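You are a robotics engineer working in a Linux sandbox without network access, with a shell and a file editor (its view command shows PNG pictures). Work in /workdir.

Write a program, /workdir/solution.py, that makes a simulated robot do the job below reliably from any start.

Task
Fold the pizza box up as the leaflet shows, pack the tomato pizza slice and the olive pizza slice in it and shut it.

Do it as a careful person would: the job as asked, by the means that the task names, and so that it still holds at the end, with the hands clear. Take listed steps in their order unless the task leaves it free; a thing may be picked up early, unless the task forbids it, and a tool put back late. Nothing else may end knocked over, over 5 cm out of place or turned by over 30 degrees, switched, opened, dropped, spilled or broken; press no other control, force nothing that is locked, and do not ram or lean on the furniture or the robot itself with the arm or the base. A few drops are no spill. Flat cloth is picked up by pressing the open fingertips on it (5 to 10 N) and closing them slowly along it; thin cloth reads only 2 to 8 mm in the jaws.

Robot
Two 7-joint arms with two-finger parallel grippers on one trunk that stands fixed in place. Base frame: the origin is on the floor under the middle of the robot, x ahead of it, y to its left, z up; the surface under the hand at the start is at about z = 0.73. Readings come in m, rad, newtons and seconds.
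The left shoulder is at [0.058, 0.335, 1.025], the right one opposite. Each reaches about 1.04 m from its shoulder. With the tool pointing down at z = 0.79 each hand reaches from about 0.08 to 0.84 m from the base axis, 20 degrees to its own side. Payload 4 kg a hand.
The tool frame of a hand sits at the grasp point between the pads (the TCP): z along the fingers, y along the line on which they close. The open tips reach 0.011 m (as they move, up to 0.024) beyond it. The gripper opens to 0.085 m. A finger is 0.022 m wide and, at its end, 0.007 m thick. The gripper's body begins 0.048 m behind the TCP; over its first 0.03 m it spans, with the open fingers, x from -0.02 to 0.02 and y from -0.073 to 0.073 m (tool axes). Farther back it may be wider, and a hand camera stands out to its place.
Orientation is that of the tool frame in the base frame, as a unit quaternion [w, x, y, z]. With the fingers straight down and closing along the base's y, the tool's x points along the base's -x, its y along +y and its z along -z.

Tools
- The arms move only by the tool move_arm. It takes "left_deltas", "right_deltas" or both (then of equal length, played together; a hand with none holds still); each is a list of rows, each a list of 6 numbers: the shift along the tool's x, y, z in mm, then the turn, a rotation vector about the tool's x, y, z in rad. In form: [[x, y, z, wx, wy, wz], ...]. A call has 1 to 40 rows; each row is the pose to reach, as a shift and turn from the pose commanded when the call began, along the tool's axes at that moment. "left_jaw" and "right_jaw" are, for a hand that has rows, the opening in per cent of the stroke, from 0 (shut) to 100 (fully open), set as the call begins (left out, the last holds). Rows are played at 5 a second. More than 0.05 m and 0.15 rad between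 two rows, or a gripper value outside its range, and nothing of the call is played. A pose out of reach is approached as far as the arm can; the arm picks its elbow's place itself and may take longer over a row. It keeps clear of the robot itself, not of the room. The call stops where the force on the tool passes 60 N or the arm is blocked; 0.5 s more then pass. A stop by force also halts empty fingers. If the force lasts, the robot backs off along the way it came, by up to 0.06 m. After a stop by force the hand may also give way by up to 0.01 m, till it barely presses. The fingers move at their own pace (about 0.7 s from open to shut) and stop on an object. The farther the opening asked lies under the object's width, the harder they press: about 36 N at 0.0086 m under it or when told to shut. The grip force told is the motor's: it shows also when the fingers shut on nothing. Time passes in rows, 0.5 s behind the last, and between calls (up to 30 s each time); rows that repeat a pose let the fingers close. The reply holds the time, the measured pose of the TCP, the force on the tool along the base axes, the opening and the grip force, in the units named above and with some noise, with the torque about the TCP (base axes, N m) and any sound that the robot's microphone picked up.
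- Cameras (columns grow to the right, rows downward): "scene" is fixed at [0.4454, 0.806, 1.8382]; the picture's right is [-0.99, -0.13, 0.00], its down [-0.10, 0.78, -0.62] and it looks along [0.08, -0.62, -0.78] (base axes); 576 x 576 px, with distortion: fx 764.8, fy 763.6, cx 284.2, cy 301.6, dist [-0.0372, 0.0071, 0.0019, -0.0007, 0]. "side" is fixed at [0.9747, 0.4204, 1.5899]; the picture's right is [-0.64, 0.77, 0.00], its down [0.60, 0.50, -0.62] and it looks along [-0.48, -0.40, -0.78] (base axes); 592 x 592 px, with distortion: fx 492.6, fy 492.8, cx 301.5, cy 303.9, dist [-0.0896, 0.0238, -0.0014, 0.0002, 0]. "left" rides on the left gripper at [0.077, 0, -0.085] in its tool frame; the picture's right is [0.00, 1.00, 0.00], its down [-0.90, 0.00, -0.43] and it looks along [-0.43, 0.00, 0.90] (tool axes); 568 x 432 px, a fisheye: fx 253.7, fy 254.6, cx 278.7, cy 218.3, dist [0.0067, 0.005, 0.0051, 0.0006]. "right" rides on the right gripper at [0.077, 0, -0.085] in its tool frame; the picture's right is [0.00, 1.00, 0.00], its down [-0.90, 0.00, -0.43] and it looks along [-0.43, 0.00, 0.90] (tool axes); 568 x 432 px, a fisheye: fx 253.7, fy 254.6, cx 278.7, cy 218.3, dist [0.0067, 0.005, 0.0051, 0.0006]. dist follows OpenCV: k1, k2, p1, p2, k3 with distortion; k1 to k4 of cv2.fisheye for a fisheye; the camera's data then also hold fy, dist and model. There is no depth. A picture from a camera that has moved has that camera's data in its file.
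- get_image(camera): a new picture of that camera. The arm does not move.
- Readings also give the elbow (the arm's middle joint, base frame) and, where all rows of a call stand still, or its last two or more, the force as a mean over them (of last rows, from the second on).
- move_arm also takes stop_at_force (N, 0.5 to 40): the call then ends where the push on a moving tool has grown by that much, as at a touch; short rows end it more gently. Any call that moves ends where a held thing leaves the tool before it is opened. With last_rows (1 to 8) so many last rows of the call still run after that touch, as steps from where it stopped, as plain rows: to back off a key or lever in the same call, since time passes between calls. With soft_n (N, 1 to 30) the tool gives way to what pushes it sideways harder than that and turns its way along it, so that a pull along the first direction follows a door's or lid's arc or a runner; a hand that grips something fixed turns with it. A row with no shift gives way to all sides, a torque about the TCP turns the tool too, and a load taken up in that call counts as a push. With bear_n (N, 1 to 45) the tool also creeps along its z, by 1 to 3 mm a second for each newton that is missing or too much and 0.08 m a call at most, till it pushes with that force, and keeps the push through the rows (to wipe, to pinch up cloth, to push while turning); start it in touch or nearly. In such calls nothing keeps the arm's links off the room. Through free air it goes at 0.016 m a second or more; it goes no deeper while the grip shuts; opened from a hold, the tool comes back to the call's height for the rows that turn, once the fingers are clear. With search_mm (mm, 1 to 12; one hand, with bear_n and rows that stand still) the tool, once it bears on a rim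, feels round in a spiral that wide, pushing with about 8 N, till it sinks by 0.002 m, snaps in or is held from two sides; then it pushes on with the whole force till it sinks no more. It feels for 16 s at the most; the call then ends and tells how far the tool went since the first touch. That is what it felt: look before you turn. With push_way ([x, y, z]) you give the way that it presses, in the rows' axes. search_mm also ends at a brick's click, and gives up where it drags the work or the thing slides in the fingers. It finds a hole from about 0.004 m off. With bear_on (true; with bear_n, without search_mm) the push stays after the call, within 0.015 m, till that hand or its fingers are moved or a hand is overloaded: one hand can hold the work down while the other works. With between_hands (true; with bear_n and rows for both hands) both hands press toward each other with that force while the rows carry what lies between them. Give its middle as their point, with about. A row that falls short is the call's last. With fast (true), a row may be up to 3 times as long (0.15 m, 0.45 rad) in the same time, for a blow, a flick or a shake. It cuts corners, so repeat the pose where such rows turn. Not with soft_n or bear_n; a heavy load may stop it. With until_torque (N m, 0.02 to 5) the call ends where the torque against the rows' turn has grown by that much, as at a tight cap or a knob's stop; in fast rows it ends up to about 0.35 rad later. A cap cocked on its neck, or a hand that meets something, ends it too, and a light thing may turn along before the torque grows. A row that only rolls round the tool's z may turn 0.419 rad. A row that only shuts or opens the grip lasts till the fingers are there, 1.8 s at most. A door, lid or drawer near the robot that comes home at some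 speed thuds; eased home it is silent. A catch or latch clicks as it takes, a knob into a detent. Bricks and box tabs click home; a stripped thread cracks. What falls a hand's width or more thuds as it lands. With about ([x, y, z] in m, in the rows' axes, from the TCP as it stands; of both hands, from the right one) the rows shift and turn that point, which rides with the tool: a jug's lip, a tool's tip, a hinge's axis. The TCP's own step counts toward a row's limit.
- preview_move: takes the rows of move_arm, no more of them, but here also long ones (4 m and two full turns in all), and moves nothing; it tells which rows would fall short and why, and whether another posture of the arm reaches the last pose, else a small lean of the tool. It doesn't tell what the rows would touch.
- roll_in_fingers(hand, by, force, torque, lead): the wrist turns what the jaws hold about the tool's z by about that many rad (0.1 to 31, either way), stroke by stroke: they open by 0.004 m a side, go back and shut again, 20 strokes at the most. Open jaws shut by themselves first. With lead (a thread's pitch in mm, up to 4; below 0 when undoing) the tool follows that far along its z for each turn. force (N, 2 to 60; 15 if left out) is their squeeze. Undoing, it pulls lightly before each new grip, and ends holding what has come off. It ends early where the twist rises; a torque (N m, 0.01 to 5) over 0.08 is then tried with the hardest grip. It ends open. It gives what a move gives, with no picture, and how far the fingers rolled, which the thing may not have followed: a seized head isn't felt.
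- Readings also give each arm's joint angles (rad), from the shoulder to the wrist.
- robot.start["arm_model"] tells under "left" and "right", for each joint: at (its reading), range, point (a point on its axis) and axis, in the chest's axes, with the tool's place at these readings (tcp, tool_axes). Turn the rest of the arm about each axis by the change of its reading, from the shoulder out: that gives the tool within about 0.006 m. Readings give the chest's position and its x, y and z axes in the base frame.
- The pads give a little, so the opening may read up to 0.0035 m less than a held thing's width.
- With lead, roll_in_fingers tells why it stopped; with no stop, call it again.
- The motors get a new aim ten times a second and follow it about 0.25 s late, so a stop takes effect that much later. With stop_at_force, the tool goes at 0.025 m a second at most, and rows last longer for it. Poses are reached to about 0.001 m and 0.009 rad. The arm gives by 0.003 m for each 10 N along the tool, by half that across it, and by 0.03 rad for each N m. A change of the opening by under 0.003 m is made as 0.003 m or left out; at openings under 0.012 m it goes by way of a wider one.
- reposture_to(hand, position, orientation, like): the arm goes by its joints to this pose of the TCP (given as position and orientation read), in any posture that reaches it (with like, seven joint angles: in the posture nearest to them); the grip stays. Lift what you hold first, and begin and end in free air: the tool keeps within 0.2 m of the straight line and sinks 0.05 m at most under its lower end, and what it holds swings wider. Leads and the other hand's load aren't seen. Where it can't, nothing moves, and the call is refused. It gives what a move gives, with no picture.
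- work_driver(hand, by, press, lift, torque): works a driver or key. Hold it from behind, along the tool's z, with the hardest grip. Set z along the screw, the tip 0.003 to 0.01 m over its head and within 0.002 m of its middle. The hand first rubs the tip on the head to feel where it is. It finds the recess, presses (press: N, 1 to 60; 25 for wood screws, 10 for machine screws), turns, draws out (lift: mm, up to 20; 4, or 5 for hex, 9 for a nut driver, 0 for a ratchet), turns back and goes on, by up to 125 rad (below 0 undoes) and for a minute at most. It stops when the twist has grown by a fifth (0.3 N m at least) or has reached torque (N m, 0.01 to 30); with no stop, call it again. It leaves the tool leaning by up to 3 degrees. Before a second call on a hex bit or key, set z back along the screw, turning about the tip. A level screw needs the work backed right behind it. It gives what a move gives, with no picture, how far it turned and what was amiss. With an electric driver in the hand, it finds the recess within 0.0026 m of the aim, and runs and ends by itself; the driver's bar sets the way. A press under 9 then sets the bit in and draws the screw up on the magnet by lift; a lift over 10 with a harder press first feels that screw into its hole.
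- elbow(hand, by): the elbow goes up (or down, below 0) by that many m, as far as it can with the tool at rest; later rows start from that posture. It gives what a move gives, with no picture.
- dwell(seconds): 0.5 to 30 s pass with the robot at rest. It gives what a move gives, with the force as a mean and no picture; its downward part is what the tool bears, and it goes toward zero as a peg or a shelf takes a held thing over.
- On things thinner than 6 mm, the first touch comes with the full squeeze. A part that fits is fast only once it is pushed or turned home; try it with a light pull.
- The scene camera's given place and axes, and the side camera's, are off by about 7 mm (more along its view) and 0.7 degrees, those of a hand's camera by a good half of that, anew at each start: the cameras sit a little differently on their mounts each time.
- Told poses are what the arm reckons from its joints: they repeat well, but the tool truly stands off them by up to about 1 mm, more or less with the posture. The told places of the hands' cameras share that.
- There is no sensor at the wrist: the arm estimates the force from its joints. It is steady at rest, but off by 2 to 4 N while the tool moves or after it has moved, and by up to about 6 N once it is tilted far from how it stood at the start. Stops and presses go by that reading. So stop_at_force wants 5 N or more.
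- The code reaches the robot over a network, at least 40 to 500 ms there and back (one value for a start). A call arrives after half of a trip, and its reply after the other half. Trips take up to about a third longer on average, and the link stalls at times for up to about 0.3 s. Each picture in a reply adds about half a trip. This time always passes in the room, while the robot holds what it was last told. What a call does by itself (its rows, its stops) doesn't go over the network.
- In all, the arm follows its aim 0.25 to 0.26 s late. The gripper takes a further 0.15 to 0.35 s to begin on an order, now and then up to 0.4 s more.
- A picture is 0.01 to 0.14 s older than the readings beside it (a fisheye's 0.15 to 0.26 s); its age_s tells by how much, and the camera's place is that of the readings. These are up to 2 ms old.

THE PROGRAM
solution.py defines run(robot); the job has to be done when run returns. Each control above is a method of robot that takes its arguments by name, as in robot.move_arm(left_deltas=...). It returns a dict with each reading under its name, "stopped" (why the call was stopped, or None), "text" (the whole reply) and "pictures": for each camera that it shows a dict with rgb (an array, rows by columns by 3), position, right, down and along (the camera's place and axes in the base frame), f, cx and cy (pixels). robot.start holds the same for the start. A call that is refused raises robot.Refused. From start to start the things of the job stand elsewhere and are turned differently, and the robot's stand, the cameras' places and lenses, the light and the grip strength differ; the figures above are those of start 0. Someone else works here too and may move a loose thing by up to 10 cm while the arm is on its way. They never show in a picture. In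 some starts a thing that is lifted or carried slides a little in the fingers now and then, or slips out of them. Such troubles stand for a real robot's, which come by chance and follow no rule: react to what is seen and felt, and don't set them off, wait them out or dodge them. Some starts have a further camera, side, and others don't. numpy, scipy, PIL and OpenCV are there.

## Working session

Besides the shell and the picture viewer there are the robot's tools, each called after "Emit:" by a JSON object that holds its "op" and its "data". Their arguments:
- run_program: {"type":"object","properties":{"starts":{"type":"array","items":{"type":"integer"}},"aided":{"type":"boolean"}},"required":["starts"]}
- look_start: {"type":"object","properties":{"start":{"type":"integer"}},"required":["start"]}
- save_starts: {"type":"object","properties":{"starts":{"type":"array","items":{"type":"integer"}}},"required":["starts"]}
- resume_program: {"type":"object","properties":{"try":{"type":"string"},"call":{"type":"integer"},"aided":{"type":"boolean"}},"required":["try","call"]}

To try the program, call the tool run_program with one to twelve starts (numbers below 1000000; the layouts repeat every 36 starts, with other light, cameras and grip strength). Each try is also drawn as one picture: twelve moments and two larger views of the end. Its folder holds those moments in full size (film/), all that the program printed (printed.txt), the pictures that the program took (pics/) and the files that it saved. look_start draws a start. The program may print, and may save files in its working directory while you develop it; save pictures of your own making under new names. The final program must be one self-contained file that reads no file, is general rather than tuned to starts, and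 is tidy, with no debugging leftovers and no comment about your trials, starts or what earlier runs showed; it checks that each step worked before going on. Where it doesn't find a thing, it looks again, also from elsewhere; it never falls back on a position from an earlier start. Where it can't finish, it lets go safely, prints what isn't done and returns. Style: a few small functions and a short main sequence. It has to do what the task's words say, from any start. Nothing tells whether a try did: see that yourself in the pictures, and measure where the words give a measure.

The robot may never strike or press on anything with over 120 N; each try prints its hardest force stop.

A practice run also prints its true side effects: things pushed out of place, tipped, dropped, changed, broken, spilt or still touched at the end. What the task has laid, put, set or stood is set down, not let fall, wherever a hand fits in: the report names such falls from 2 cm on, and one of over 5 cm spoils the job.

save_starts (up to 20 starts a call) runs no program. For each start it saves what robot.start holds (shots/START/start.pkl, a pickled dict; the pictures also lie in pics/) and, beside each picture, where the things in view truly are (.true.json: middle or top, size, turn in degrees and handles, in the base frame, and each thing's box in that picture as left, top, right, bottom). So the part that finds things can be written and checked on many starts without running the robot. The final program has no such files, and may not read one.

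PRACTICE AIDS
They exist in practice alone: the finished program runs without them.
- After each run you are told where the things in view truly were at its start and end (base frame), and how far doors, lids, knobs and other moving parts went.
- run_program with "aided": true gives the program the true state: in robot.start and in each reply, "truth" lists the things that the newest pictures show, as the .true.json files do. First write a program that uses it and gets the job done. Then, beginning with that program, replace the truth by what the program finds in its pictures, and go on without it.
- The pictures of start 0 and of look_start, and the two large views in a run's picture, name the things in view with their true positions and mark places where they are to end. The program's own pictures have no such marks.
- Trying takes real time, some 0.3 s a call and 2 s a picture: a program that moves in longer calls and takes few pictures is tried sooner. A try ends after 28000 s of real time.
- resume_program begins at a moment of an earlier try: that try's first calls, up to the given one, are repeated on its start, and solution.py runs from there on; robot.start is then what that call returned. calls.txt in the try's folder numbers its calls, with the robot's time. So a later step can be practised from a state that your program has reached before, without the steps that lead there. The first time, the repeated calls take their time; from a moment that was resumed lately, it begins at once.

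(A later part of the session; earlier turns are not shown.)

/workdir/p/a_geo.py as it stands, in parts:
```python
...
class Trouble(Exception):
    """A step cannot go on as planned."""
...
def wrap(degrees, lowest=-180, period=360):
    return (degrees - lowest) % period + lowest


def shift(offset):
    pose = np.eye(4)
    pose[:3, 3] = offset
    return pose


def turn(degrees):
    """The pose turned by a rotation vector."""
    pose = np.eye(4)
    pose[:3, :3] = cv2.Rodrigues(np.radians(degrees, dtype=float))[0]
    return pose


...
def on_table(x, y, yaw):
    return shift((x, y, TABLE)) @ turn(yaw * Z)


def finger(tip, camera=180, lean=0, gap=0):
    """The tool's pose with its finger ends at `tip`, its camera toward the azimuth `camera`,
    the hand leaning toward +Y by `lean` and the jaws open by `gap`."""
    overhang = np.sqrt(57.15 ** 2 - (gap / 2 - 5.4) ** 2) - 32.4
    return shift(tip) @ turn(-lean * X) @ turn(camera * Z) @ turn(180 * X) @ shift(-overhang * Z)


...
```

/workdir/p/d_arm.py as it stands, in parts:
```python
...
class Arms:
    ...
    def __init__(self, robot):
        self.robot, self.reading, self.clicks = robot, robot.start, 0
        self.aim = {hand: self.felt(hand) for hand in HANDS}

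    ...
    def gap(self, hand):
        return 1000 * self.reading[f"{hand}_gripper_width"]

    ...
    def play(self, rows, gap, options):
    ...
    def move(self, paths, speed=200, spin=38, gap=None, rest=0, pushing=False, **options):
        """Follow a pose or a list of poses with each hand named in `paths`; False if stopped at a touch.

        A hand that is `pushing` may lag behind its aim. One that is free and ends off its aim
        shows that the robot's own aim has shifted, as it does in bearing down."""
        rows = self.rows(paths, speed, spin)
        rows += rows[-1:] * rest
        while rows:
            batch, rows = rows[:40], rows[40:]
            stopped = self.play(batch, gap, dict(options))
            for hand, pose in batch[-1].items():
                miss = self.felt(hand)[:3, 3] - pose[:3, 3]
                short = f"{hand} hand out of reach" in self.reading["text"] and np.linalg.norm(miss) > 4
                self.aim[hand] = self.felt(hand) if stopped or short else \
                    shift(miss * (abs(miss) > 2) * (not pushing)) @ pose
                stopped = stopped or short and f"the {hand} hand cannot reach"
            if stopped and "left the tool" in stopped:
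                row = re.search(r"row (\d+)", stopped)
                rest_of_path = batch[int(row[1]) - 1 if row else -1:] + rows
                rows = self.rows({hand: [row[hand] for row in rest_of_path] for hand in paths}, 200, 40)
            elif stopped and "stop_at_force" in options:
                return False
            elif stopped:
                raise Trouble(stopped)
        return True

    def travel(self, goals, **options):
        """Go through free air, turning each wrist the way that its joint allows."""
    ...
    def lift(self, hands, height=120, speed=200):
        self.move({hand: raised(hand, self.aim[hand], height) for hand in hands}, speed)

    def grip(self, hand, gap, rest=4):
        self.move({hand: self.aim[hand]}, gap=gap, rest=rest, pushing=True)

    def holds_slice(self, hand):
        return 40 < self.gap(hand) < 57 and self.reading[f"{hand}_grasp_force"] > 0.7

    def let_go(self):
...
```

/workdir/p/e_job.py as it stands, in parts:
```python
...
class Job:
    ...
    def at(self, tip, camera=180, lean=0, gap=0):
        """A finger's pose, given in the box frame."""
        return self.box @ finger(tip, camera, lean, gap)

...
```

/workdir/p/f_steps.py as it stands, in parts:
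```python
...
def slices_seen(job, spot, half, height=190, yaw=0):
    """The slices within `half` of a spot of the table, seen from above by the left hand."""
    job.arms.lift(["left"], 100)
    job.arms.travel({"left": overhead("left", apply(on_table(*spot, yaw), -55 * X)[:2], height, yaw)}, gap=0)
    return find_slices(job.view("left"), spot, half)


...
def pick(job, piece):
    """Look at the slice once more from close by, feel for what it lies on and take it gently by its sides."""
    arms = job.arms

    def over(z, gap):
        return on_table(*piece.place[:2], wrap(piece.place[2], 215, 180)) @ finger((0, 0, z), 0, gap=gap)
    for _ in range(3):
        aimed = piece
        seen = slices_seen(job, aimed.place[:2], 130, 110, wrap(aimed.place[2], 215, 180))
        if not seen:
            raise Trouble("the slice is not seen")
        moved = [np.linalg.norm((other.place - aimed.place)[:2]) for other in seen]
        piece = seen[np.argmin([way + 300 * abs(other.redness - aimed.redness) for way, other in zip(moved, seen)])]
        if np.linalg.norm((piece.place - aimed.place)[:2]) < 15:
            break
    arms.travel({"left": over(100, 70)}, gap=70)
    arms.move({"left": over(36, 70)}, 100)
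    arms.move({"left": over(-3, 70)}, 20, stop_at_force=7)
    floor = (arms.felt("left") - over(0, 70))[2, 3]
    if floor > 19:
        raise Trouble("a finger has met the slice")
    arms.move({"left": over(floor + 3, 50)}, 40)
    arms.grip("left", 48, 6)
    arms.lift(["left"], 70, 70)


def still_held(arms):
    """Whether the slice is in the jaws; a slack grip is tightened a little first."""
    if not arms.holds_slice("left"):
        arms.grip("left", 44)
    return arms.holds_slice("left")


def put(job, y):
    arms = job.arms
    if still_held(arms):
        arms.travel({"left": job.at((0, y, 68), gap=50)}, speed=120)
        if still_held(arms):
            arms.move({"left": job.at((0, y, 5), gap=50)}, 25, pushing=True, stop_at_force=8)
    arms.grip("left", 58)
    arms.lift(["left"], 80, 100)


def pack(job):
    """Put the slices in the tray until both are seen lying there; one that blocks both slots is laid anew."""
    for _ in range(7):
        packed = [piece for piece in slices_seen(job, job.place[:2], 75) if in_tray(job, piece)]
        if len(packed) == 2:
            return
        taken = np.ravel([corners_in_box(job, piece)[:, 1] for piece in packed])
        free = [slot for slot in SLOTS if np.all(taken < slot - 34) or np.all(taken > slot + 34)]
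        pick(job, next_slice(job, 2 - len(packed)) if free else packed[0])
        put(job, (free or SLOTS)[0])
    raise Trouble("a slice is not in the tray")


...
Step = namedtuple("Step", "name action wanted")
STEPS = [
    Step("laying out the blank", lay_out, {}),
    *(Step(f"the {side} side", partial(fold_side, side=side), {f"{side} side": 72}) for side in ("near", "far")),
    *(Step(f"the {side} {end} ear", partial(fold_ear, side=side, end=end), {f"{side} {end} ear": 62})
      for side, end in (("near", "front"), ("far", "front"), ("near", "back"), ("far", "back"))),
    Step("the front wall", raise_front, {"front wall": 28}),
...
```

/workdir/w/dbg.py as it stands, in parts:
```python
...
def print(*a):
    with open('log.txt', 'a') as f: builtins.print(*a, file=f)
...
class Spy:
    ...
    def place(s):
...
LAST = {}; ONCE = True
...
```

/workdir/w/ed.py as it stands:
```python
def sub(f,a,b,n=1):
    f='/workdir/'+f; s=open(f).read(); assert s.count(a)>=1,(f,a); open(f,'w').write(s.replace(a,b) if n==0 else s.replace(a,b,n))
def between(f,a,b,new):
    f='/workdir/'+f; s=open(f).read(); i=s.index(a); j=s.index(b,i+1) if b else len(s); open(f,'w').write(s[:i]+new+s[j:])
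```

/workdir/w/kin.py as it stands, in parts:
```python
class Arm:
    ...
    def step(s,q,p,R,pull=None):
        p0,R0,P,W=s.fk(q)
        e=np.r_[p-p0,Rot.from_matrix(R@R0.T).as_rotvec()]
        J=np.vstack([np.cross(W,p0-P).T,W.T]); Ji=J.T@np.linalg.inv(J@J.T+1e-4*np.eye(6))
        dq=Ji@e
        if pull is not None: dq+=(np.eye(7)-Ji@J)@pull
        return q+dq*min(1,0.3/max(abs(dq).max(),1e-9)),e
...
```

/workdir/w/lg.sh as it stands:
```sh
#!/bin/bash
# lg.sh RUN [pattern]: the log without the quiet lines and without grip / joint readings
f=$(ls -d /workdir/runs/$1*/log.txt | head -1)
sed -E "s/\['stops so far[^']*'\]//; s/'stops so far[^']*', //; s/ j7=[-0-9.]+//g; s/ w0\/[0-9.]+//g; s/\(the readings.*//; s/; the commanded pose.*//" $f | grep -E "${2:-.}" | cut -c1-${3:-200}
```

```bash
cd /workdir; w/lg.sh 064_start114 '>|^!' 100 | head -90
```

```text
  > 0 0 [-1.9 -0.9  1.6] 13.8 57:57.6/0.0 53:54.1/0.6 49.5:50.3/1.6 up:50.0/1.2
  > 0 1 [ 0.8  1.  -1.6] 13.7 57:57.1/0.2 53:53.2/0.5 49.5:50.0/1.4
  > 0 2 [-1.8  0.7  0.3] 14.0 57:56.8/0.0 53:53.2/0.9 49.5:47.3/3.0
  > 0 3 [-0.5  0.7 -0.4] 15.7 57:56.8/0.2 53:53.2/0.5 49.5:49.6/2.2 up:49.6/0.7
  > 0 4 [ 3.7  0.8 -0.5] 14.2 57:57.6/0.1 53:53.6/0.6 49.5:50.0/1.2
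  > 0 5 [-1.2  0.   2. ] 16.2 57:56.8/0.1 53:53.2/0.7 49.5:50.0/2.0
  > 0 6 [-1.5  1.9 -0.1] 15.9 57:57.6/0.0 53:54.1/0.8 49.5:50.3/1.5 up:50.0/0.6
  > 0 7 [-3.1 -1.7 -1.5] 16.6 57:57.1/0.0 53:53.2/0.1 49.5:50.0/1.9
  > 0 8 [1.4 1.5 0.7] 14.9 57:57.6/0.1 53:54.1/0.8 49.5:50.3/1.6
  > 0 9 [0.1 0.4 1.8] 15.0 57:57.1/0.0 53:53.2/1.2 49.5:50.0/1.9 up:49.6/1.4
  > 0 10 [3.1 0.5 1.6] 15.2 57:57.6/0.0 53:53.6/0.3 49.5:50.3/1.7
  > 0 11 [ 1.5 -0.7  0.1] 14.3 57:57.1/0.1 53:53.2/0.5 49.5:50.0/1.8
  > 0 12 [-3.2 -2.   1. ] 15.1 57:57.6/0.0 53:54.1/0.5 49.5:47.3/3.1 up:47.3/2.5
!370 t740 probe.grip l F[0, 2, 1] w50/0.1  ['stopped in row 3 (left hand): the held thing left the t
  > 0 13 [ 3.2  1.5 -0.6] 16.9 57:56.8/0.3 53:53.2/0.6 49.5:50.0/0.1
  > 0 14 [ 0.7  1.2 -0.5] 14.2 57:57.1/0.0 53:53.2/0.1 49.5:49.6/1.0
!383 t759 probe l F[0, 3, 3] w50/0.5 tomato[610, 43, 750, 206, 0] ['stopped in row 4 (left hand): th
  > 0 15 [-2.6 -1.4  0.5] 13.9 57:57.1/0.2 53:53.2/0.0 49.5:49.6/0.7 up:49.6/1.0
  > 0 16 [-3.8  1.5 -2. ] 15.1 57:57.6/0.1 53:53.6/0.0 49.5:50.0/1.0
  > 0 17 [-0.1  0.5  0. ] 16.8 57:56.8/0.0 53:52.9/0.1 49.5:50.0/0.7
!400 t781 probe l F[1, 2, 1] w50/0.0  ['stopped in row 2 (left hand): the held thing left the tool
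  > 0 18 [2.  0.3 0.6] 15.3 57:56.8/0.2 53:52.9/0.0 49.5:42.0/6.8 up:50.0/0.0
  > 0 19 [ 3.7 -1.2  0.9] 15.4 57:57.1/0.4 53:53.6/0.5 49.5:47.3/3.5
  > 0 20 [-3.7 -0.9  2.1] 16.2 57:57.1/0.0 53:53.2/0.0 49.5:47.9/1.5
!418 t809 probe l F[-1, 1, -1] w50/1.2 tomato[609, 43, 769, 204, 4] ['stopped in row 3 (left hand): 
  > 0 21 [-3.9 -0.9 -2.5] 16.4 57:57.1/0.1 53:53.2/0.7 49.5:49.6/1.0 up:49.1/1.0
!425 t821 probe.grip l F[1, 3, 3] w50/1.0 tomato[607, 39, 749, 208, 0] ['stopped in row 3 (left hand
  > 0 22 [-3.1 -1.9  2.4] 15.1 57:57.1/0.1 53:53.2/0.1 49.5:49.6/0.6
  > 0 23 [-1.5 -2.  -0.6] 14.8 57:57.1/0.3 53:53.2/0.0 49.5:49.6/1.0
!437 t837 probe l F[-1, 2, -1] w50/0.4 tomato[606, 41, 765, 204, 7] ['stopped in row 3 (left hand): 
  > 0 24 [ 0.2 -2.2 -1.8] 14.2 57:57.6/0.2 53:53.6/0.1 49.5:50.0/0.7 up:49.6/0.9
!444 t850 probe.grip l F[1, 2, 0] w50/1.4 tomato[607, 41, 748, 207, 0] board[589, 78, 736, 118, 0] [
  > 0 25 [-0.5 -0.9  0.6] 14.5 57:58.0/0.8 53:52.9/0.0 49.5:50.3/2.4
  > 0 26 [ 3.3  2.  -2.2] 14.2 57:56.8/0.1 53:52.9/0.0 49.5:47.9/2.3
!456 t866 probe l F[0, 3, 1] w50/0.9 tomato[605, 44, 768, 204, 1] ['stopped in row 3 (left hand): th
  > 0 27 [ 0.5  1.2 -2.2] 14.1 57:56.8/0.1 53:52.9/0.1 49.5:50.0/0.8 up:49.6/0.0
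  > 0 28 [-0.3  0.7  2. ] 16.5 57:56.8/0.3 53:53.2/0.6 49.5:49.6/2.6
  > 0 29 [ 2.4 -2.   2.4] 15.7 57:57.6/0.1 53:53.6/0.0 49.5:49.6/0.3
  > 1 0 [-3.3 -1.1  0.6] 14.8 57:57.6/0.0 53:54.1/0.6 49.5:50.0/1.7 up:50.0/1.0
  > 1 1 [-0.4  1.3  1.6] 15.4 57:57.1/0.0 53:53.2/0.5 49.5:50.0/1.8
!488 t914 probe.grip l F[0, 1, 0] w50/1.5  ['stopped in row 3 (left hand): the held thing left the t
  > 1 2 [ 2.3 -0.4  2.4] 15.6 57:57.6/0.0 53:51.7/1.1 49.5:50.3/1.1
  > 1 3 [ 3.7 -2.   1.9] 15.5 57:57.1/0.1 53:53.6/0.7 49.5:50.0/1.6 up:49.6/1.9
!501 t935 probe.grip l F[0, 2, 1] w50/1.5  ['stopped in row 3 (left hand): the held thing left the t
  > 1 4 [ 1.7 -1.4  0.2] 14.5 57:57.6/0.1 53:51.7/1.3 49.5:50.3/1.0
  > 1 5 [-3.2 -2.2  2. ] 15.8 57:57.1/0.1 53:53.2/0.0 49.5:49.6/0.5
!513 t951 probe l F[0, 2, 0] w50/0.5 olive[567, 120, 778, 211, 2] ['stopped in row 5 (left hand): th
  > 1 6 [-2.4 -1.1 -0.2] 16.4 57:57.1/0.1 53:53.6/0.2 49.5:50.0/1.4 up:49.6/0.3
  > 1 7 [-3.1  2.1  2.2] 14.4 57:56.8/0.0 53:52.9/0.2 49.5:47.3/3.2
  > 1 8 [ 1.1 -0.6  1. ] 13.8 57:56.8/0.0 53:52.9/0.1 49.5:46.7/2.9
  > 1 9 [-0.2  0.4  0.6] 15.9 57:56.8/0.0 53:52.9/0.1 49.5:50.0/1.0 up:50.0/1.3
  > 1 10 [ 3.1 -1.1 -1.7] 14.9 57:56.8/0.1 53:53.2/0.0 49.5:50.0/0.5
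  > 1 11 [0.6 2.  1.1] 16.1 57:56.8/0.1 53:52.9/0.7 49.5:50.0/1.4
  > 1 12 [ 3.8 -1.  -1.2] 15.0 57:57.1/0.1 53:53.2/0.1 49.5:47.9/1.9 up:47.9/1.8
  > 1 13 [-1.6  0.7  2.3] 14.0 57:56.8/0.0 53:53.2/1.0 49.5:48.5/1.9
  > 1 14 [ 0.1  0.8 -0. ] 16.7 57:57.1/0.0 53:53.2/0.0 49.5:49.6/1.0
!565 t1023 probe l F[0, 2, 1] w50/0.1 olive[564, 121, 773, 210, 6] ['stopped in row 3 (left hand): t
  > 1 15 [ 1.9  1.7 -1.9] 14.2 57:57.6/0.1 53:53.6/0.0 49.5:50.0/0.4 up:50.0/1.7
  > 1 16 [-3.5  1.4  2.3] 13.5 57:56.8/0.0 53:53.2/0.6 49.5:49.6/2.3
  > 1 17 [2.3 1.  2. ] 14.4 57:57.6/0.0 53:53.6/0.3 49.5:50.0/1.7
  > 1 18 [ 1.7 -1.2 -2.1] 16.1 57:57.1/0.1 53:53.2/0.0 49.5:47.9/1.8 up:47.9/1.2
  > 1 19 [-3.7  0.9 -1.1] 15.2 57:56.8/0.1 53:52.9/0.2 49.5:47.9/1.7
!594 t1066 probe.grip l F[0, 3, 2] w50/0.1  ['stopped in row 3 (left hand): the held thing left the 
  > 1 20 [ 3.1 -1.1 -0.2] 14.7 57:56.8/0.1 53:52.9/0.1 49.5:42.0/8.6
  > 1 21 [-2.5 -0.1 -1.6] 16.3 57:56.8/0.0 53:52.9/0.0 49.5:50.0/0.6 up:50.0/1.1
  > 1 22 [ 0.9 -1.   2.4] 14.7 57:57.1/0.1 53:53.2/0.4 49.5:49.6/1.8
  > 1 23 [ 1.4  1.  -1.2] 13.5 57:57.6/0.1 53:53.6/0.1 49.5:50.0/1.2
  > 1 24 [ 3.1  2.  -1.6] 14.0 57:56.8/0.0 53:52.9/0.2 49.5:47.6/4.6 up:46.7/2.1
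  > 1 25 [-0.5  0.4  2.4] 16.9 57:57.6/0.0 53:54.1/0.8 49.5:50.3/1.6
  > 1 26 [ 3.9 -1.1  0.5] 15.0 57:57.1/0.0 53:53.2/0.0 49.5:49.6/1.4
  > 1 27 [-2.1 -1.9 -1.7] 14.8 57:57.6/0.0 53:53.6/0.1 49.5:50.0/0.9 up:49.6/0.6
  > 1 28 [-3.3 -1.5 -2.3] 15.7 57:57.6/0.1 53:53.6/0.1 49.5:50.0/1.1
  > 1 29 [-0.1 -1.1  0.1] 15.0 57:56.8/0.1 53:53.2/0.6 49.5:50.0/0.7
```

```bash
cd /workdir && cat > w/exp.py <<'E'

def poll(job, seconds):
    r0 = job.robot.r; t0 = job.arms.reading['t']; r = job.arms.reading
    o = ['%.1f/%.1f' % (r['left_gripper_width'] * 1000, r['left_grasp_force'])]
    for _ in range(40):
        r = r0.preview_move(right_deltas=[[0, 0, 0, 0, 0, 0]]) if MODE[0] else r0.get_image(camera='scene')
        if 'left_gripper_width' not in r: print('keys', list(r)); MODE[0] = 0; continue
        o.append('%.2f:%.1f/%.1f' % (r['t'] - t0, r['left_gripper_width'] * 1000, r['left_grasp_force']))
        if r['t'] - t0 > seconds: break
    return ' '.join(o)
MODE = [1]
def probe(job):
    arms = job.arms; rng = np.random.default_rng(2)
    pieces = sorted(slices_seen(job, (590, 80), 170), key=lambda p: -p.redness)
    for n, piece in enumerate(pieces):
        def over(z, gap, d=(0, 0, 0)):
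            return on_table(*piece.place[:2], wrap(piece.place[2], 215, 180)) @ shift((d[0], d[1], 0)) @ turn(d[2] * Z) @ finger((0, 0, z), 0, gap=gap)
        arms.travel({"left": over(100, 70)}, gap=70)
        arms.move({"left": over(36, 70)}, 100)
        for k in range(10):
            d = rng.uniform(-1, 1, 3) * (4, 2.2, 2.5); z = rng.uniform(13.5, 17)
            arms.move({"left": over(z + 2, 50, d)}, 40, gap=68, rest=2)
            t = arms.reading['t']
            arms.move({"left": over(z, 50, d)}, 40, gap=48, pushing=True)
            print('  >', n, k, '%.2f' % (arms.reading['t'] - t), poll(job, 1.5))
            arms.grip("left", 68, 1)
        arms.lift(["left"], 100)
STEPS[:] = [Step('packing the slices', probe, {})]
E
python3 w/mk.py exp 059_start114:286
```

```text
(no output)
```

Emit:
{"op": "resume_program", "data": {"try": "059_start114", "call": 286, "aided": true}}

```text
start 114: the program ran to its end; ended at 857 s after 869 calls; force stops 0; side effects: none; picture: runs/065_start114/film.png
truly, at the start (base frame, m): pizza box middle [0.46, -0.281, 0.731], turned -173.0 degrees; tomato pizza slice middle [0.608, 0.043, 0.75], turned -154.0 degrees; pizza box inside top [0.46, -0.282, 0.732], turned -173.0 degrees; olive pizza slice middle [0.568, 0.119, 0.75], turned -149.0 degrees; serving board middle [0.588, 0.081, 0.736], turned 118.0 degrees; pizza box back wall middle [0.476, -0.401, 0.731], turned to -0.0 degrees (shut 90.0, open 0.0); pizza box left back ear middle [0.591, -0.385, 0.731], turned to 0.0 degrees (shut 90.0, open 0.0); pizza box lid middle [0.491, -0.517, 0.731], turned to 0.0 degrees (shut 90.0, open 0.0); pizza box right back ear middle [0.36, -0.415, 0.731], turned to 0.0 degrees (shut 90.0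, open 0.0); pizza box left side middle [0.576, -0.266, 0.731], turned to 0.0 degrees (shut 90.0, open 0.0); pizza box left lid wing middle [0.599, -0.507, 0.731], turned to 0.0 degrees (shut 90.0, open 0.0); pizza box right side middle [0.344, -0.296, 0.731], turned to -0.0 degrees (shut 90.0, open 0.0); pizza box right lid wing middle [0.384, -0.535, 0.731], turned to 0.0 degrees (shut 90.0, open 0.0); pizza box inner wall middle [0.438, -0.106, 0.731], turned to -0.0 degrees (shut 90.0, open 0.0); pizza box left front ear middle [0.56, -0.146, 0.731], turned to -0.0 degrees (shut 90.0, open 0.0); pizza box wall top middle [0.441, -0.133, 0.731], turned to -0.0 degrees (shut 90.0, open 0.0)
truly, at the end (base frame, m): pizza box middle [0.444, -0.17, 0.731], turned 180.0 degrees; tomato pizza slice middle [0.608, 0.044, 0.75], turned -152.0 degrees; pizza box inside top [0.444, -0.172, 0.732], turned 180.0 degrees; olive pizza slice middle [0.568, 0.12, 0.75], turned -148.0 degrees; serving board middle [0.588, 0.081, 0.736], turned 118.0 degrees; pizza box right lid wing middle [0.356, -0.411, 0.752], turned to 92.9 degrees (shut 90.0, open 0.0); pizza box right back ear middle [0.38, -0.26, 0.757], turned to 94.3 degrees (shut 90.0, open 0.0); pizza box lid middle [0.442, -0.408, 0.731], turned to 0.0 degrees (shut 90.0, open 0.0); pizza box left front ear middle [0.506, -0.078, 0.757], turned to 89.6 degrees (shut 90.0, open 0.0); pizza box left lid wing middle [0.528, -0.412, 0.752], turned to 93.8 degrees (shut 90.0, open 0.0); pizza box back wall middle [0.443, -0.291, 0.731], turned to -0.0 degrees (shut 90.0, open 0.0); pizza box left back ear middle [0.507, -0.262, 0.757], turned to 92.9 degrees (shut 90.0, open 0.0); pizza box lid flap middle [0.442, -0.507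, 0.752], turned to 68.1 degrees (shut 90.0, open 0.0); pizza box wall top middle [0.444, -0.078, 0.783], turned to 95.0 degrees (shut 90.0, open 0.0); pizza box front wall middle [0.444, -0.076, 0.757], turned to 89.5 degrees (shut 90.0, open 0.0); pizza box inner wall middle [0.444, -0.081, 0.757], turned to 84.2 degrees (shut 90.0, open 0.0)
truly, parts that move: pizza box back wall turns from 90 (shut) to 0 (open) degrees: -0 at the start, -0 to -0 on the way, -0 at the end; pizza box left back ear turns from 90 (shut) to 0 (open) degrees: 0 at the start, 0 to 92.9 on the way, 92.9 at the end; pizza box lid turns from 90 (shut) to 0 (open) degrees: 0 at the start, 0 to 0 on the way, 0 at the end; pizza box right back ear turns from 90 (shut) to 0 (open) degrees: 0 at the start, 0 to 94.3 on the way, 94.3 at the end; pizza box left side turns from 90 (shut) to 0 (open) degrees: 0 at the start, 0 to 89.7 on the way, 89.7 at the end; pizza box left lid wing turns from 90 (shut) to 0 (open) degrees: 0 at the start, 0 to 93.8 on the way, 93.8 at the end; pizza box right side turns from 90 (shut) to 0 (open) degrees: -0 at the start, -0 to 89.7 on the way, 89.7 at the end; pizza box right lid wing turns from 90 (shut) to 0 (open) degrees: 0 at the start, 0 to 92.9 on the way, 92.9 at the end
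```

```bash
cd /workdir; w/lg.sh 065_start114 '>|^!|keys' 300 | head -90
```

```text
keys ['stopped', 'text', 'every row is in reach', 'truth', 'pictures']
keys ['stopped', 'text', 'taken', 'truth', 'pictures']
keys ['stopped', 'text', 'taken', 'truth', 'pictures']
keys ['stopped', 'text', 'taken', 'truth', 'pictures']
keys ['stopped', 'text', 'taken', 'truth', 'pictures']
keys ['stopped', 'text', 'taken', 'truth', 'pictures']
keys ['stopped', 'text', 'taken', 'truth', 'pictures']
keys ['stopped', 'text', 'taken', 'truth', 'pictures']
keys ['stopped', 'text', 'taken', 'truth', 'pictures']
keys ['stopped', 'text', 'taken', 'truth', 'pictures']
keys ['stopped', 'text', 'taken', 'truth', 'pictures']
keys ['stopped', 'text', 'taken', 'truth', 'pictures']
keys ['stopped', 'text', 'taken', 'truth', 'pictures']
keys ['stopped', 'text', 'taken', 'truth', 'pictures']
keys ['stopped', 'text', 'taken', 'truth', 'pictures']
keys ['stopped', 'text', 'taken', 'truth', 'pictures']
keys ['stopped', 'text', 'taken', 'truth', 'pictures']
keys ['stopped', 'text', 'taken', 'truth', 'pictures']
keys ['stopped', 'text', 'taken', 'truth', 'pictures']
keys ['stopped', 'text', 'taken', 'truth', 'pictures']
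keys ['stopped', 'text', 'taken', 'truth', 'pictures']
keys ['stopped', 'text', 'taken', 'truth', 'pictures']
keys ['stopped', 'text', 'taken', 'truth', 'pictures']
keys ['stopped', 'text', 'taken', 'truth', 'pictures']
keys ['stopped', 'text', 'taken', 'truth', 'pictures']
keys ['stopped', 'text', 'taken', 'truth', 'pictures']
keys ['stopped', 'text', 'taken', 'truth', 'pictures']
keys ['stopped', 'text', 'taken', 'truth', 'pictures']
keys ['stopped', 'text', 'taken', 'truth', 'pictures']
keys ['stopped', 'text', 'taken', 'truth', 'pictures']
keys ['stopped', 'text', 'taken', 'truth', 'pictures']
keys ['stopped', 'text', 'taken', 'truth', 'pictures']
keys ['stopped', 'text', 'taken', 'truth', 'pictures']
keys ['stopped', 'text', 'taken', 'truth', 'pictures']
keys ['stopped', 'text', 'taken', 'truth', 'pictures']
keys ['stopped', 'text', 'taken', 'truth', 'pictures']
keys ['stopped', 'text', 'taken', 'truth', 'pictures']
keys ['stopped', 'text', 'taken', 'truth', 'pictures']
keys ['stopped', 'text', 'taken', 'truth', 'pictures']
keys ['stopped', 'text', 'taken', 'truth', 'pictures']
  > 0 0 1.30 47.6/3.4
keys ['stopped', 'text', 'taken', 'truth', 'pictures']
keys ['stopped', 'text', 'taken', 'truth', 'pictures']
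keys ['stopped', 'text', 'taken', 'truth', 'pictures']
keys ['stopped', 'text', 'taken', 'truth', 'pictures']
keys ['stopped', 'text', 'taken', 'truth', 'pictures']
keys ['stopped', 'text', 'taken', 'truth', 'pictures']
keys ['stopped', 'text', 'taken', 'truth', 'pictures']
keys ['stopped', 'text', 'taken', 'truth', 'pictures']
keys ['stopped', 'text', 'taken', 'truth', 'pictures']
keys ['stopped', 'text', 'taken', 'truth', 'pictures']
keys ['stopped', 'text', 'taken', 'truth', 'pictures']
keys ['stopped', 'text', 'taken', 'truth', 'pictures']
keys ['stopped', 'text', 'taken', 'truth', 'pictures']
keys ['stopped', 'text', 'taken', 'truth', 'pictures']
keys ['stopped', 'text', 'taken', 'truth', 'pictures']
keys ['stopped', 'text', 'taken', 'truth', 'pictures']
keys ['stopped', 'text', 'taken', 'truth', 'pictures']
keys ['stopped', 'text', 'taken', 'truth', 'pictures']
keys ['stopped', 'text', 'taken', 'truth', 'pictures']
keys ['stopped', 'text', 'taken', 'truth', 'pictures']
keys ['stopped', 'text', 'taken', 'truth', 'pictures']
keys ['stopped', 'text', 'taken', 'truth', 'pictures']
keys ['stopped', 'text', 'taken', 'truth', 'pictures']
keys ['stopped', 'text', 'taken', 'truth', 'pictures']
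keys ['stopped', 'text', 'taken', 'truth', 'pictures']
keys ['stopped', 'text', 'taken', 'truth', 'pictures']
keys ['stopped', 'text', 'taken', 'truth', 'pictures']
keys ['stopped', 'text', 'taken', 'truth', 'pictures']
keys ['stopped', 'text', 'taken', 'truth', 'pictures']
keys ['stopped', 'text', 'taken', 'truth', 'pictures']
keys ['stopped', 'text', 'taken', 'truth', 'pictures']
keys ['stopped', 'text', 'taken', 'truth', 'pictures']
keys ['stopped', 'text', 'taken', 'truth', 'pictures']
keys ['stopped', 'text', 'taken', 'truth', 'pictures']
keys ['stopped', 'text', 'taken', 'truth', 'pictures']
keys ['stopped', 'text', 'taken', 'truth', 'pictures']
keys ['stopped', 'text', 'taken', 'truth', 'pictures']
keys ['stopped', 'text', 'taken', 'truth', 'pictures']
keys ['stopped', 'text', 'taken', 'truth', 'pictures']
keys ['stopped', 'text', 'taken', 'truth', 'pictures']
  > 0 1 1.30 49.1/2.3
keys ['stopped', 'text', 'taken', 'truth', 'pictures']
keys ['stopped', 'text', 'taken', 'truth', 'pictures']
keys ['stopped', 'text', 'taken', 'truth', 'pictures']
keys ['stopped', 'text', 'taken', 'truth', 'pictures']
keys ['stopped', 'text', 'taken', 'truth', 'pictures']
keys ['stopped', 'text', 'taken', 'truth', 'pictures']
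keys ['stopped', 'text', 'taken', 'truth', 'pictures']
keys ['stopped', 'text', 'taken', 'truth', 'pictures']
```

```bash
cd /workdir; w/lg.sh 065_start114 '>|^!' 200 | head -40; ls runs | tail -3
```

```text
  > 0 0 1.30 47.6/3.4
  > 0 1 1.30 49.1/2.3
  > 0 2 1.30 48.8/2.7
  > 0 3 1.30 47.9/10.0
  > 0 4 1.20 49.1/3.5
  > 0 5 1.50 49.1/2.5
  > 0 6 2.00 48.5/2.8
  > 0 7 1.30 49.1/1.6
  > 0 8 1.30 48.8/2.1
  > 0 9 1.50 48.8/1.7
  > 1 0 1.50 49.1/6.6
  > 1 1 1.30 47.3/3.4
  > 1 2 2.10 48.8/2.8
  > 1 3 1.30 48.8/2.1
  > 1 4 1.30 49.1/2.5
  > 1 5 1.30 49.1/2.0
  > 1 6 1.30 48.8/2.6
  > 1 7 1.30 49.1/2.1
  > 1 8 1.30 49.1/2.0
  > 1 9 1.20 49.1/2.3
063_start114
064_start114
065_start114
```

```bash
cd /workdir && python3 - <<'E'
import sys; sys.path.insert(0,'w')
from ed import *
sub('p/d_arm.py','''            stopped = self.play(batch, gap, dict(options))
''','''            stopped, gap = self.play(batch, gap, dict(options)), None
''')
E
cat > w/exp.py <<'E'

def show(job, tag):
    r = job.arms.reading
    return '%s:%.1f/%.1f' % (tag, r['left_gripper_width'] * 1000, r['left_grasp_force'])
def probe(job):
    arms = job.arms; rng = np.random.default_rng(3)
    pieces = sorted(slices_seen(job, (590, 80), 170), key=lambda p: -p.redness)
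    for n, piece in enumerate(pieces):
        def over(z, gap, d=(0, 0, 0)):
            return on_table(*piece.place[:2], wrap(piece.place[2], 215, 180)) @ shift((d[0], d[1], 0)) @ turn(d[2] * Z) @ finger((0, 0, z), 0, gap=gap)
        arms.travel({"left": over(100, 70)}, gap=70)
        arms.move({"left": over(36, 70)}, 100)
        for k in range(36):
            d = rng.uniform(-1, 1, 3) * (4, 2.2, 2.5); z = rng.uniform(13.5, 17)
            arms.move({"left": over(z, 50, d)}, 40, gap=68, rest=1)
            o = []
            arms.grip("left", 52, 5); o.append(show(job, 52))
            if arms.gap("left") > 51:
                g = arms.gap("left") - (2.0, 1.7)[n]
                arms.grip("left", g, 7); o.append(show(job, '%.1f' % g))
            if k % 6 == 0:
                arms.move({"left": over(z + 30, 50, d)}, 70, rest=12); o.append(show(job, 'up') + ' z%.0f' % (job.robot.T[('tomato', 'olive')[n] + ' pizza slice']['centre'][2] * 1000))
                arms.move({"left": over(z, 50, d)}, 40)
            print('  >', n, k, *o)
            arms.grip("left", 68, 1)
        arms.lift(["left"], 100)
STEPS[:] = [Step('packing the slices', probe, {})]
E
python3 w/mk.py exp 059_start114:286
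```

```text
(no output)
```

Emit:
{"op": "resume_program", "data": {"try": "059_start114", "call": 286, "aided": true}}

```text
start 114: the program ran to its end; ended at 1201 s after 343 calls; force stops 0; side effects: none; picture: runs/066_start114/film.png
truly, at the start (base frame, m): pizza box middle [0.46, -0.281, 0.731], turned -173.0 degrees; tomato pizza slice middle [0.608, 0.043, 0.75], turned -154.0 degrees; pizza box inside top [0.46, -0.282, 0.732], turned -173.0 degrees; olive pizza slice middle [0.568, 0.119, 0.75], turned -149.0 degrees; serving board middle [0.588, 0.081, 0.736], turned 118.0 degrees; pizza box back wall middle [0.476, -0.401, 0.731], turned to -0.0 degrees (shut 90.0, open 0.0); pizza box left back ear middle [0.591, -0.385, 0.731], turned to 0.0 degrees (shut 90.0, open 0.0); pizza box lid middle [0.491, -0.517, 0.731], turned to 0.0 degrees (shut 90.0, open 0.0); pizza box right back ear middle [0.36, -0.415, 0.731], turned to 0.0 degrees (shut 90.0, open 0.0); pizza box left side middle [0.576, -0.266, 0.731], turned to 0.0 degrees (shut 90.0, open 0.0); pizza box left lid wing middle [0.599, -0.507, 0.731], turned to 0.0 degrees (shut 90.0, open 0.0); pizza box right side middle [0.344, -0.296, 0.731], turned to -0.0 degrees (shut 90.0, open 0.0); pizza box right lid wing middle [0.384, -0.535, 0.731], turned to 0.0 degrees (shut 90.0, open 0.0); pizza box inner wall middle [0.438, -0.106, 0.731], turned to -0.0 degrees (shut 90.0, open 0.0); pizza box left front ear middle [0.56, -0.146, 0.731], turned to -0.0 degrees (shut 90.0, open 0.0); pizza box wall top middle [0.441, -0.133, 0.731], turned to -0.0 degrees (shut 90.0, open 0.0)
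truly, at the end (base frame, m): pizza box middle [0.444, -0.17, 0.731], turned 180.0 degrees; tomato pizza slice middle [0.607, 0.043, 0.749], turned -155.0 degrees; pizza box inside top [0.444, -0.172, 0.732], turned 180.0 degrees; olive pizza slice middle [0.575, 0.124, 0.749], turned -147.0 degrees; serving board middle [0.588, 0.081, 0.736], turned 118.0 degrees; pizza box right lid wing middle [0.356, -0.411, 0.752], turned to 92.9 degrees (shut 90.0, open 0.0); pizza box right back ear middle [0.38, -0.26, 0.757], turned to 94.3 degrees (shut 90.0, open 0.0); pizza box lid middle [0.442, -0.408, 0.731], turned to 0.0 degrees (shut 90.0, open 0.0); pizza box left front ear middle [0.506, -0.078, 0.757], turned to 89.6 degrees (shut 90.0, open 0.0); pizza box left lid wing middle [0.528, -0.412, 0.752], turned to 93.8 degrees (shut 90.0, open 0.0); pizza box back wall middle [0.443, -0.291, 0.731], turned to -0.0 degrees (shut 90.0, open 0.0); pizza box left back ear middle [0.507, -0.262, 0.757], turned to 92.9 degrees (shut 90.0, open 0.0); pizza box wall top middle [0.444, -0.078, 0.783], turned to 95.0 degrees (shut 90.0, open 0.0); pizza box lid flap middle [0.442, -0.507, 0.752], turned to 68.1 degrees (shut 90.0, open 0.0); pizza box front wall middle [0.444, -0.076, 0.757], turned to 89.5 degrees (shut 90.0, open 0.0); pizza box inner wall middle [0.444, -0.081, 0.757], turned to 84.2 degrees (shut 90.0, open 0.0)
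truly, parts that move: pizza box back wall turns from 90 (shut) to 0 (open) degrees: -0 at the start, -0 to -0 on the way, -0 at the end; pizza box left back ear turns from 90 (shut) to 0 (open) degrees: 0 at the start, 0 to 92.9 on the way, 92.9 at the end; pizza box lid turns from 90 (shut) to 0 (open) degrees: 0 at the start, 0 to 0 on the way, 0 at the end; pizza box right back ear turns from 90 (shut) to 0 (open) degrees: 0 at the start, 0 to 94.3 on the way, 94.3 at the end; pizza box left side turns from 90 (shut) to 0 (open) degrees: 0 at the start, 0 to 89.7 on the way, 89.7 at the end; pizza box left lid wing turns from 90 (shut) to 0 (open) degrees: 0 at the start, 0 to 93.8 on the way, 93.8 at the end; pizza box right side turns from 90 (shut) to 0 (open) degrees: -0 at the start, -0 to 89.7 on the way, 89.7 at the end; pizza box right lid wing turns from 90 (shut) to 0 (open) degrees: 0 at the start, 0 to 92.9 on the way, 92.9 at the end
```

```bash
cd /workdir; w/lg.sh 066_start114 '>|^!' 90 | head -100
```

```text
  > 0 0 52:50.8/1.2 up:50.8/1.0 z779
  > 0 1 52:50.3/1.7
!302 t644 probe.grip l F[1, 2, 1] w50/0.0  ['stopped in row 4 (left hand): the held thing 
  > 0 2 52:52.4/0.3 50.4:50.3/1.1
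!307 t651 probe.grip l F[2, 2, 2] w51/1.3  ['stopped in row 4 (left hand): the held thing 
  > 0 3 52:52.9/0.7 50.9:50.8/0.4
!312 t659 probe.grip l F[0, 3, 2] w50/0.5  ['stopped in row 4 (left hand): the held thing 
  > 0 4 52:52.0/1.0 50.0:50.0/0.7
  > 0 5 52:52.4/0.6 50.4:50.8/0.9
!321 t674 probe.grip l F[0, 1, 0] w51/0.0  ['stopped in row 6 (left hand): the held thing 
  > 0 6 52:52.0/0.2 50.0:50.3/0.7 up:50.3/0.6 z778
  > 0 7 52:52.4/0.5 50.4:50.8/0.4
!332 t694 probe.grip l F[0, 3, 0] w51/0.1  ['stopped in row 6 (left hand): the held thing 
  > 0 8 52:52.9/0.4 50.9:51.7/0.5
!337 t702 probe.grip l F[0, 1, 1] w51/1.4  ['stopped in row 4 (left hand): the held thing 
  > 0 9 52:52.4/0.8 50.4:50.8/0.7
!342 t710 probe.grip l F[1, 2, 3] w42/7.1  ['stopped in row 3 (left hand): the held thing 
  > 0 10 52:52.0/0.6 50.0:50.3/1.0
  > 0 11 52:52.0/0.2 50.0:49.6/0.8
!353 t731 probe l F[0, 1, 1] w50/1.3 tomato[607, 43, 750, 206, 0] ['stopped in row 4 (left
  > 0 12 52:52.4/0.0 50.4:49.6/0.9 up:49.6/1.0 z779
  > 0 13 52:52.9/0.1 50.9:52.9/0.0
  > 0 14 52:52.9/0.0 50.9:52.9/0.0
  > 0 15 52:52.9/0.1 50.9:52.9/0.1
  > 0 16 52:52.9/0.1 50.9:52.9/0.0
  > 0 17 52:52.9/0.1 50.9:52.9/0.1
!378 t773 probe.grip l F[2, 3, 1] w55/0.0  ['stopped in row 4 (left hand): the held thing 
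  > 0 18 52:52.9/0.1 50.9:50.8/0.4 up:50.8/0.0 z750
!385 t787 probe.grip l F[1, 3, 2] w54/0.4  ['stopped in row 4 (left hand): the held thing 
  > 0 19 52:52.0/0.5 50.0:50.3/2.2
  > 0 20 52:52.4/0.6 50.4:50.3/0.7
  > 0 21 52:52.4/0.1 50.4:49.6/0.4
!398 t810 probe.grip l F[0, 1, 2] w50/0.2  ['stopped in row 5 (left hand): the held thing 
  > 0 22 52:52.0/1.0 50.0:50.3/0.4
  > 0 23 52:52.4/0.2 50.4:50.0/0.6
  > 0 24 52:52.0/0.4 50.0:50.0/0.9 up:50.3/0.6 z773
  > 0 25 52:52.4/0.1 50.4:49.6/1.0
  > 0 26 52:52.9/0.1 50.9:52.9/0.0
  > 0 27 52:52.9/0.1 50.9:52.9/0.1
  > 0 28 52:52.9/0.0 50.9:52.9/0.0
  > 0 29 52:52.9/0.2 50.9:52.9/0.1
  > 0 30 52:52.9/0.1 50.9:52.9/0.0 up:52.9/0.1 z749
  > 0 31 52:52.9/0.0 50.9:52.9/0.0
  > 0 32 52:52.9/0.0 50.9:52.9/0.0
  > 0 33 52:52.9/0.0 50.9:52.9/0.1
  > 0 34 52:52.9/0.1 50.9:52.9/0.0
  > 0 35 52:52.9/0.0 50.9:52.9/0.1
!462 t923 probe l F[2, 3, 1] w52/0.1  ['stopped in row 3 (left hand): the held thing left 
  > 1 0 52:49.6/2.6 up:52.4/0.1 z750
  > 1 1 52:50.3/1.9
  > 1 2 52:52.4/0.6 50.7:49.1/1.7
!475 t947 probe.grip l F[-1, 2, 1] w50/1.4  ['stopped in row 1 (left hand): the held thing
  > 1 3 52:52.0/0.9 50.3:50.3/1.0
!480 t955 probe.grip l F[0, 3, 0] w49/1.7  ['stopped in row 3 (left hand): the held thing 
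  > 1 4 52:52.9/0.3 51.2:52.0/0.8
!485 t963 probe.grip l F[0, 2, 1] w53/0.4  ['stopped in row 4 (left hand): the held thing 
  > 1 5 52:52.0/1.2 50.3:50.8/1.0
  > 1 6 52:50.3/1.1 up:50.3/1.1 z779
!495 t980 probe.grip l F[-1, 4, 1] w52/2.0  ['stopped in row 4 (left hand): the held thing
  > 1 7 52:52.9/1.1 51.2:52.0/0.7
  > 1 8 52:52.0/1.0 50.3:50.8/0.9
!504 t996 probe.grip l F[0, 3, 1] w51/1.1 olive[571, 120, 749, 211, 0] ['stopped in row 6 
  > 1 9 52:52.0/1.2 50.3:51.2/1.4
!509 t1004 probe.grip l F[0, 3, 1] w51/2.0  ['stopped in row 5 (left hand): the held thing
  > 1 10 52:52.4/1.3 50.7:50.8/1.1
  > 1 11 52:50.8/1.3
  > 1 12 52:50.8/0.6 up:50.8/1.0 z777
!522 t1026 probe.grip l F[0, 2, 2] w50/1.3  ['stopped in row 3 (left hand): the held thing
  > 1 13 52:52.0/0.8 50.3:50.3/1.2
!527 t1034 probe.grip l F[1, 2, 1] w52/1.5  ['stopped in row 3 (left hand): the held thing
  > 1 14 52:52.9/1.3 51.2:52.0/0.8
!532 t1041 probe.grip l F[0, 1, 2] w50/1.8  ['stopped in row 3 (left hand): the held thing
  > 1 15 52:52.0/0.0 50.3:50.3/1.4
!537 t1049 probe.grip l F[1, 3, 1] w46/18.3 olive[571, 119, 749, 210, 0] ['stopped in row 
  > 1 16 52:52.4/0.7 50.7:50.8/0.8
!542 t1056 probe.grip l F[-1, 1, 0] w51/2.0  ['stopped in row 3 (left hand): the held thin
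  > 1 17 52:52.9/0.2 51.2:50.8/1.1
  > 1 18 52:52.0/1.0 50.3:50.3/1.5 up:50.3/1.1 z778
!552 t1075 probe.grip l F[2, 3, 0] w54/0.1  ['stopped in row 5 (left hand): the held thing
  > 1 19 52:53.6/0.1 51.9:53.6/0.2
  > 1 20 52:50.3/1.5
  > 1 21 52:52.4/0.4 50.7:51.2/1.1
  > 1 22 52:52.4/0.5 50.7:50.8/1.0
  > 1 23 52:50.3/0.8
!571 t1107 probe.grip l F[2, 1, 1] w52/0.7 olive[573, 120, 749, 211, 0] ['stopped in row 6
  > 1 24 52:52.4/1.0 50.7:50.8/1.1 up:50.8/0.5 z778
!579 t1121 probe.grip l F[1, 2, 2] w50/1.5  ['stopped in row 4 (left hand): the held thing
  > 1 25 52:52.0/0.7 50.3:50.3/1.5
!584 t1129 probe.grip l F[1, 5, 2] w51/2.0  ['stopped in row 4 (left hand): the held thing
  > 1 26 52:52.4/0.8 50.7:50.8/0.8
  > 1 27 52:50.3/1.1
  > 1 28 52:49.1/2.1
!595 t1146 probe.grip l F[0, 2, 2] w51/1.3  ['stopped in row 3 (left hand): the held thing
  > 1 29 52:52.4/0.1 50.7:50.8/1.1
!600 t1154 probe l F[0, 2, -1] w50/0.5 olive[575, 123, 778, 213, 3] ['stopped in row 4 (le
  > 1 30 52:50.8/1.7 up:50.3/0.9 z777
!606 t1165 probe.grip l F[0, 1, 0] w60/1.0  ['stopped in row 3 (left hand): the held thing
  > 1 31 52:52.0/1.0 50.3:50.3/1.1
!611 t1173 probe.grip l F[2, 0, 0] w52/1.5  ['stopped in row 4 (left hand): the held thing
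  > 1 32 52:52.9/0.7 51.2:52.0/0.8
```

```bash
cd /workdir && python3 - <<'E'
import sys; sys.path.insert(0,'w')
from ed import *
sub('p/d_arm.py','self.robot, self.reading, self.clicks = robot, robot.start, 0','self.robot, self.reading, self.clicks, self.losses = robot, robot.start, 0, 0')
sub('p/d_arm.py','''                row = re.search(r"row (\\d+)", stopped)
''','''                self.losses += 1
                row = re.search(r"row (\\d+)", stopped)
''')
sub('p/d_arm.py','''    def holds_slice(self, hand):
        return 40 < self.gap(hand) < 57 and self.reading[f"{hand}_grasp_force"] > 0.7
''','''    def grip_slice(self, hand):
        """Close lightly in one step. Jaws that overshoot on a soft thing come back slack; then close anew."""
        for gap in (50, 48.5):
            losses = self.losses
            self.grip(hand, gap, 9)
            if self.losses == losses:
                return
            self.grip(hand, 62)
        raise Trouble("the jaws do not hold the slice")

    def holds_slice(self, hand):
        return 40 < self.gap(hand) < 57 and self.reading[f"{hand}_grasp_force"] > 0.3
''')
sub('p/f_steps.py','''    arms.grip("left", 48, 6)
''','''    arms.grip_slice("left")
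''')
between('p/f_steps.py','def still_held','def pack','''def put(job, y):
    """Set the slice down in the tray. Jaws that feel empty stay higher, in case it has slipped and lies there."""
    arms = job.arms
    arms.travel({"left": job.at((0, y, 68), gap=50)}, speed=120)
    lowest = 5 if arms.holds_slice("left") else 21
    arms.move({"left": job.at((0, y, lowest), gap=50)}, 25, pushing=True, stop_at_force=8)
    arms.grip("left", 58)
    arms.lift(["left"], 80, 100)


''')
E
cat > w/exp.py <<'E'

def show(job, tag):
    r = job.arms.reading
    return '%s:%.1f/%.1f' % (tag, r['left_gripper_width'] * 1000, r['left_grasp_force'])
def probe(job):
    arms = job.arms; rng = np.random.default_rng(4)
    pieces = sorted(slices_seen(job, (590, 80), 170), key=lambda p: -p.redness)
    for n, piece in enumerate(pieces):
        def over(z, gap, d=(0, 0, 0)):
            return on_table(*piece.place[:2], wrap(piece.place[2], 215, 180)) @ shift((d[0], d[1], 0)) @ turn(d[2] * Z) @ finger((0, 0, z), 0, gap=gap)
        arms.travel({"left": over(100, 70)}, gap=70)
        arms.move({"left": over(36, 70)}, 100)
        for k in range(40):
            d = rng.uniform(-1, 1, 3) * (4, 2.2, 2.5); z = rng.uniform(13.5, 16)
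            arms.move({"left": over(z, 50, d)}, 40, gap=70, rest=3)
            o = []
            try: arms.grip_slice("left")
            except Trouble: o.append('TROUBLE')
            o.append(show(job, 50))
            if k % 5 == 0 or arms.losses > LAST.get('l', 0):
                arms.move({"left": over(z + 18, 50, d)}, 70, rest=36); o.append(show(job, 'up') + ' z%.0f/%.0f' % (job.robot.T[('tomato', 'olive')[n] + ' pizza slice']['centre'][2] * 1000, 768))
                arms.move({"left": over(z, 50, d)}, 40)
            LAST['l'] = arms.losses
            print('  >', n, k, *o)
            arms.grip("left", 70, 1)
        arms.lift(["left"], 100)
STEPS[:] = [Step('packing the slices', probe, {})]
E
python3 w/mk.py exp 059_start114:286
```

```text
(no output)
```

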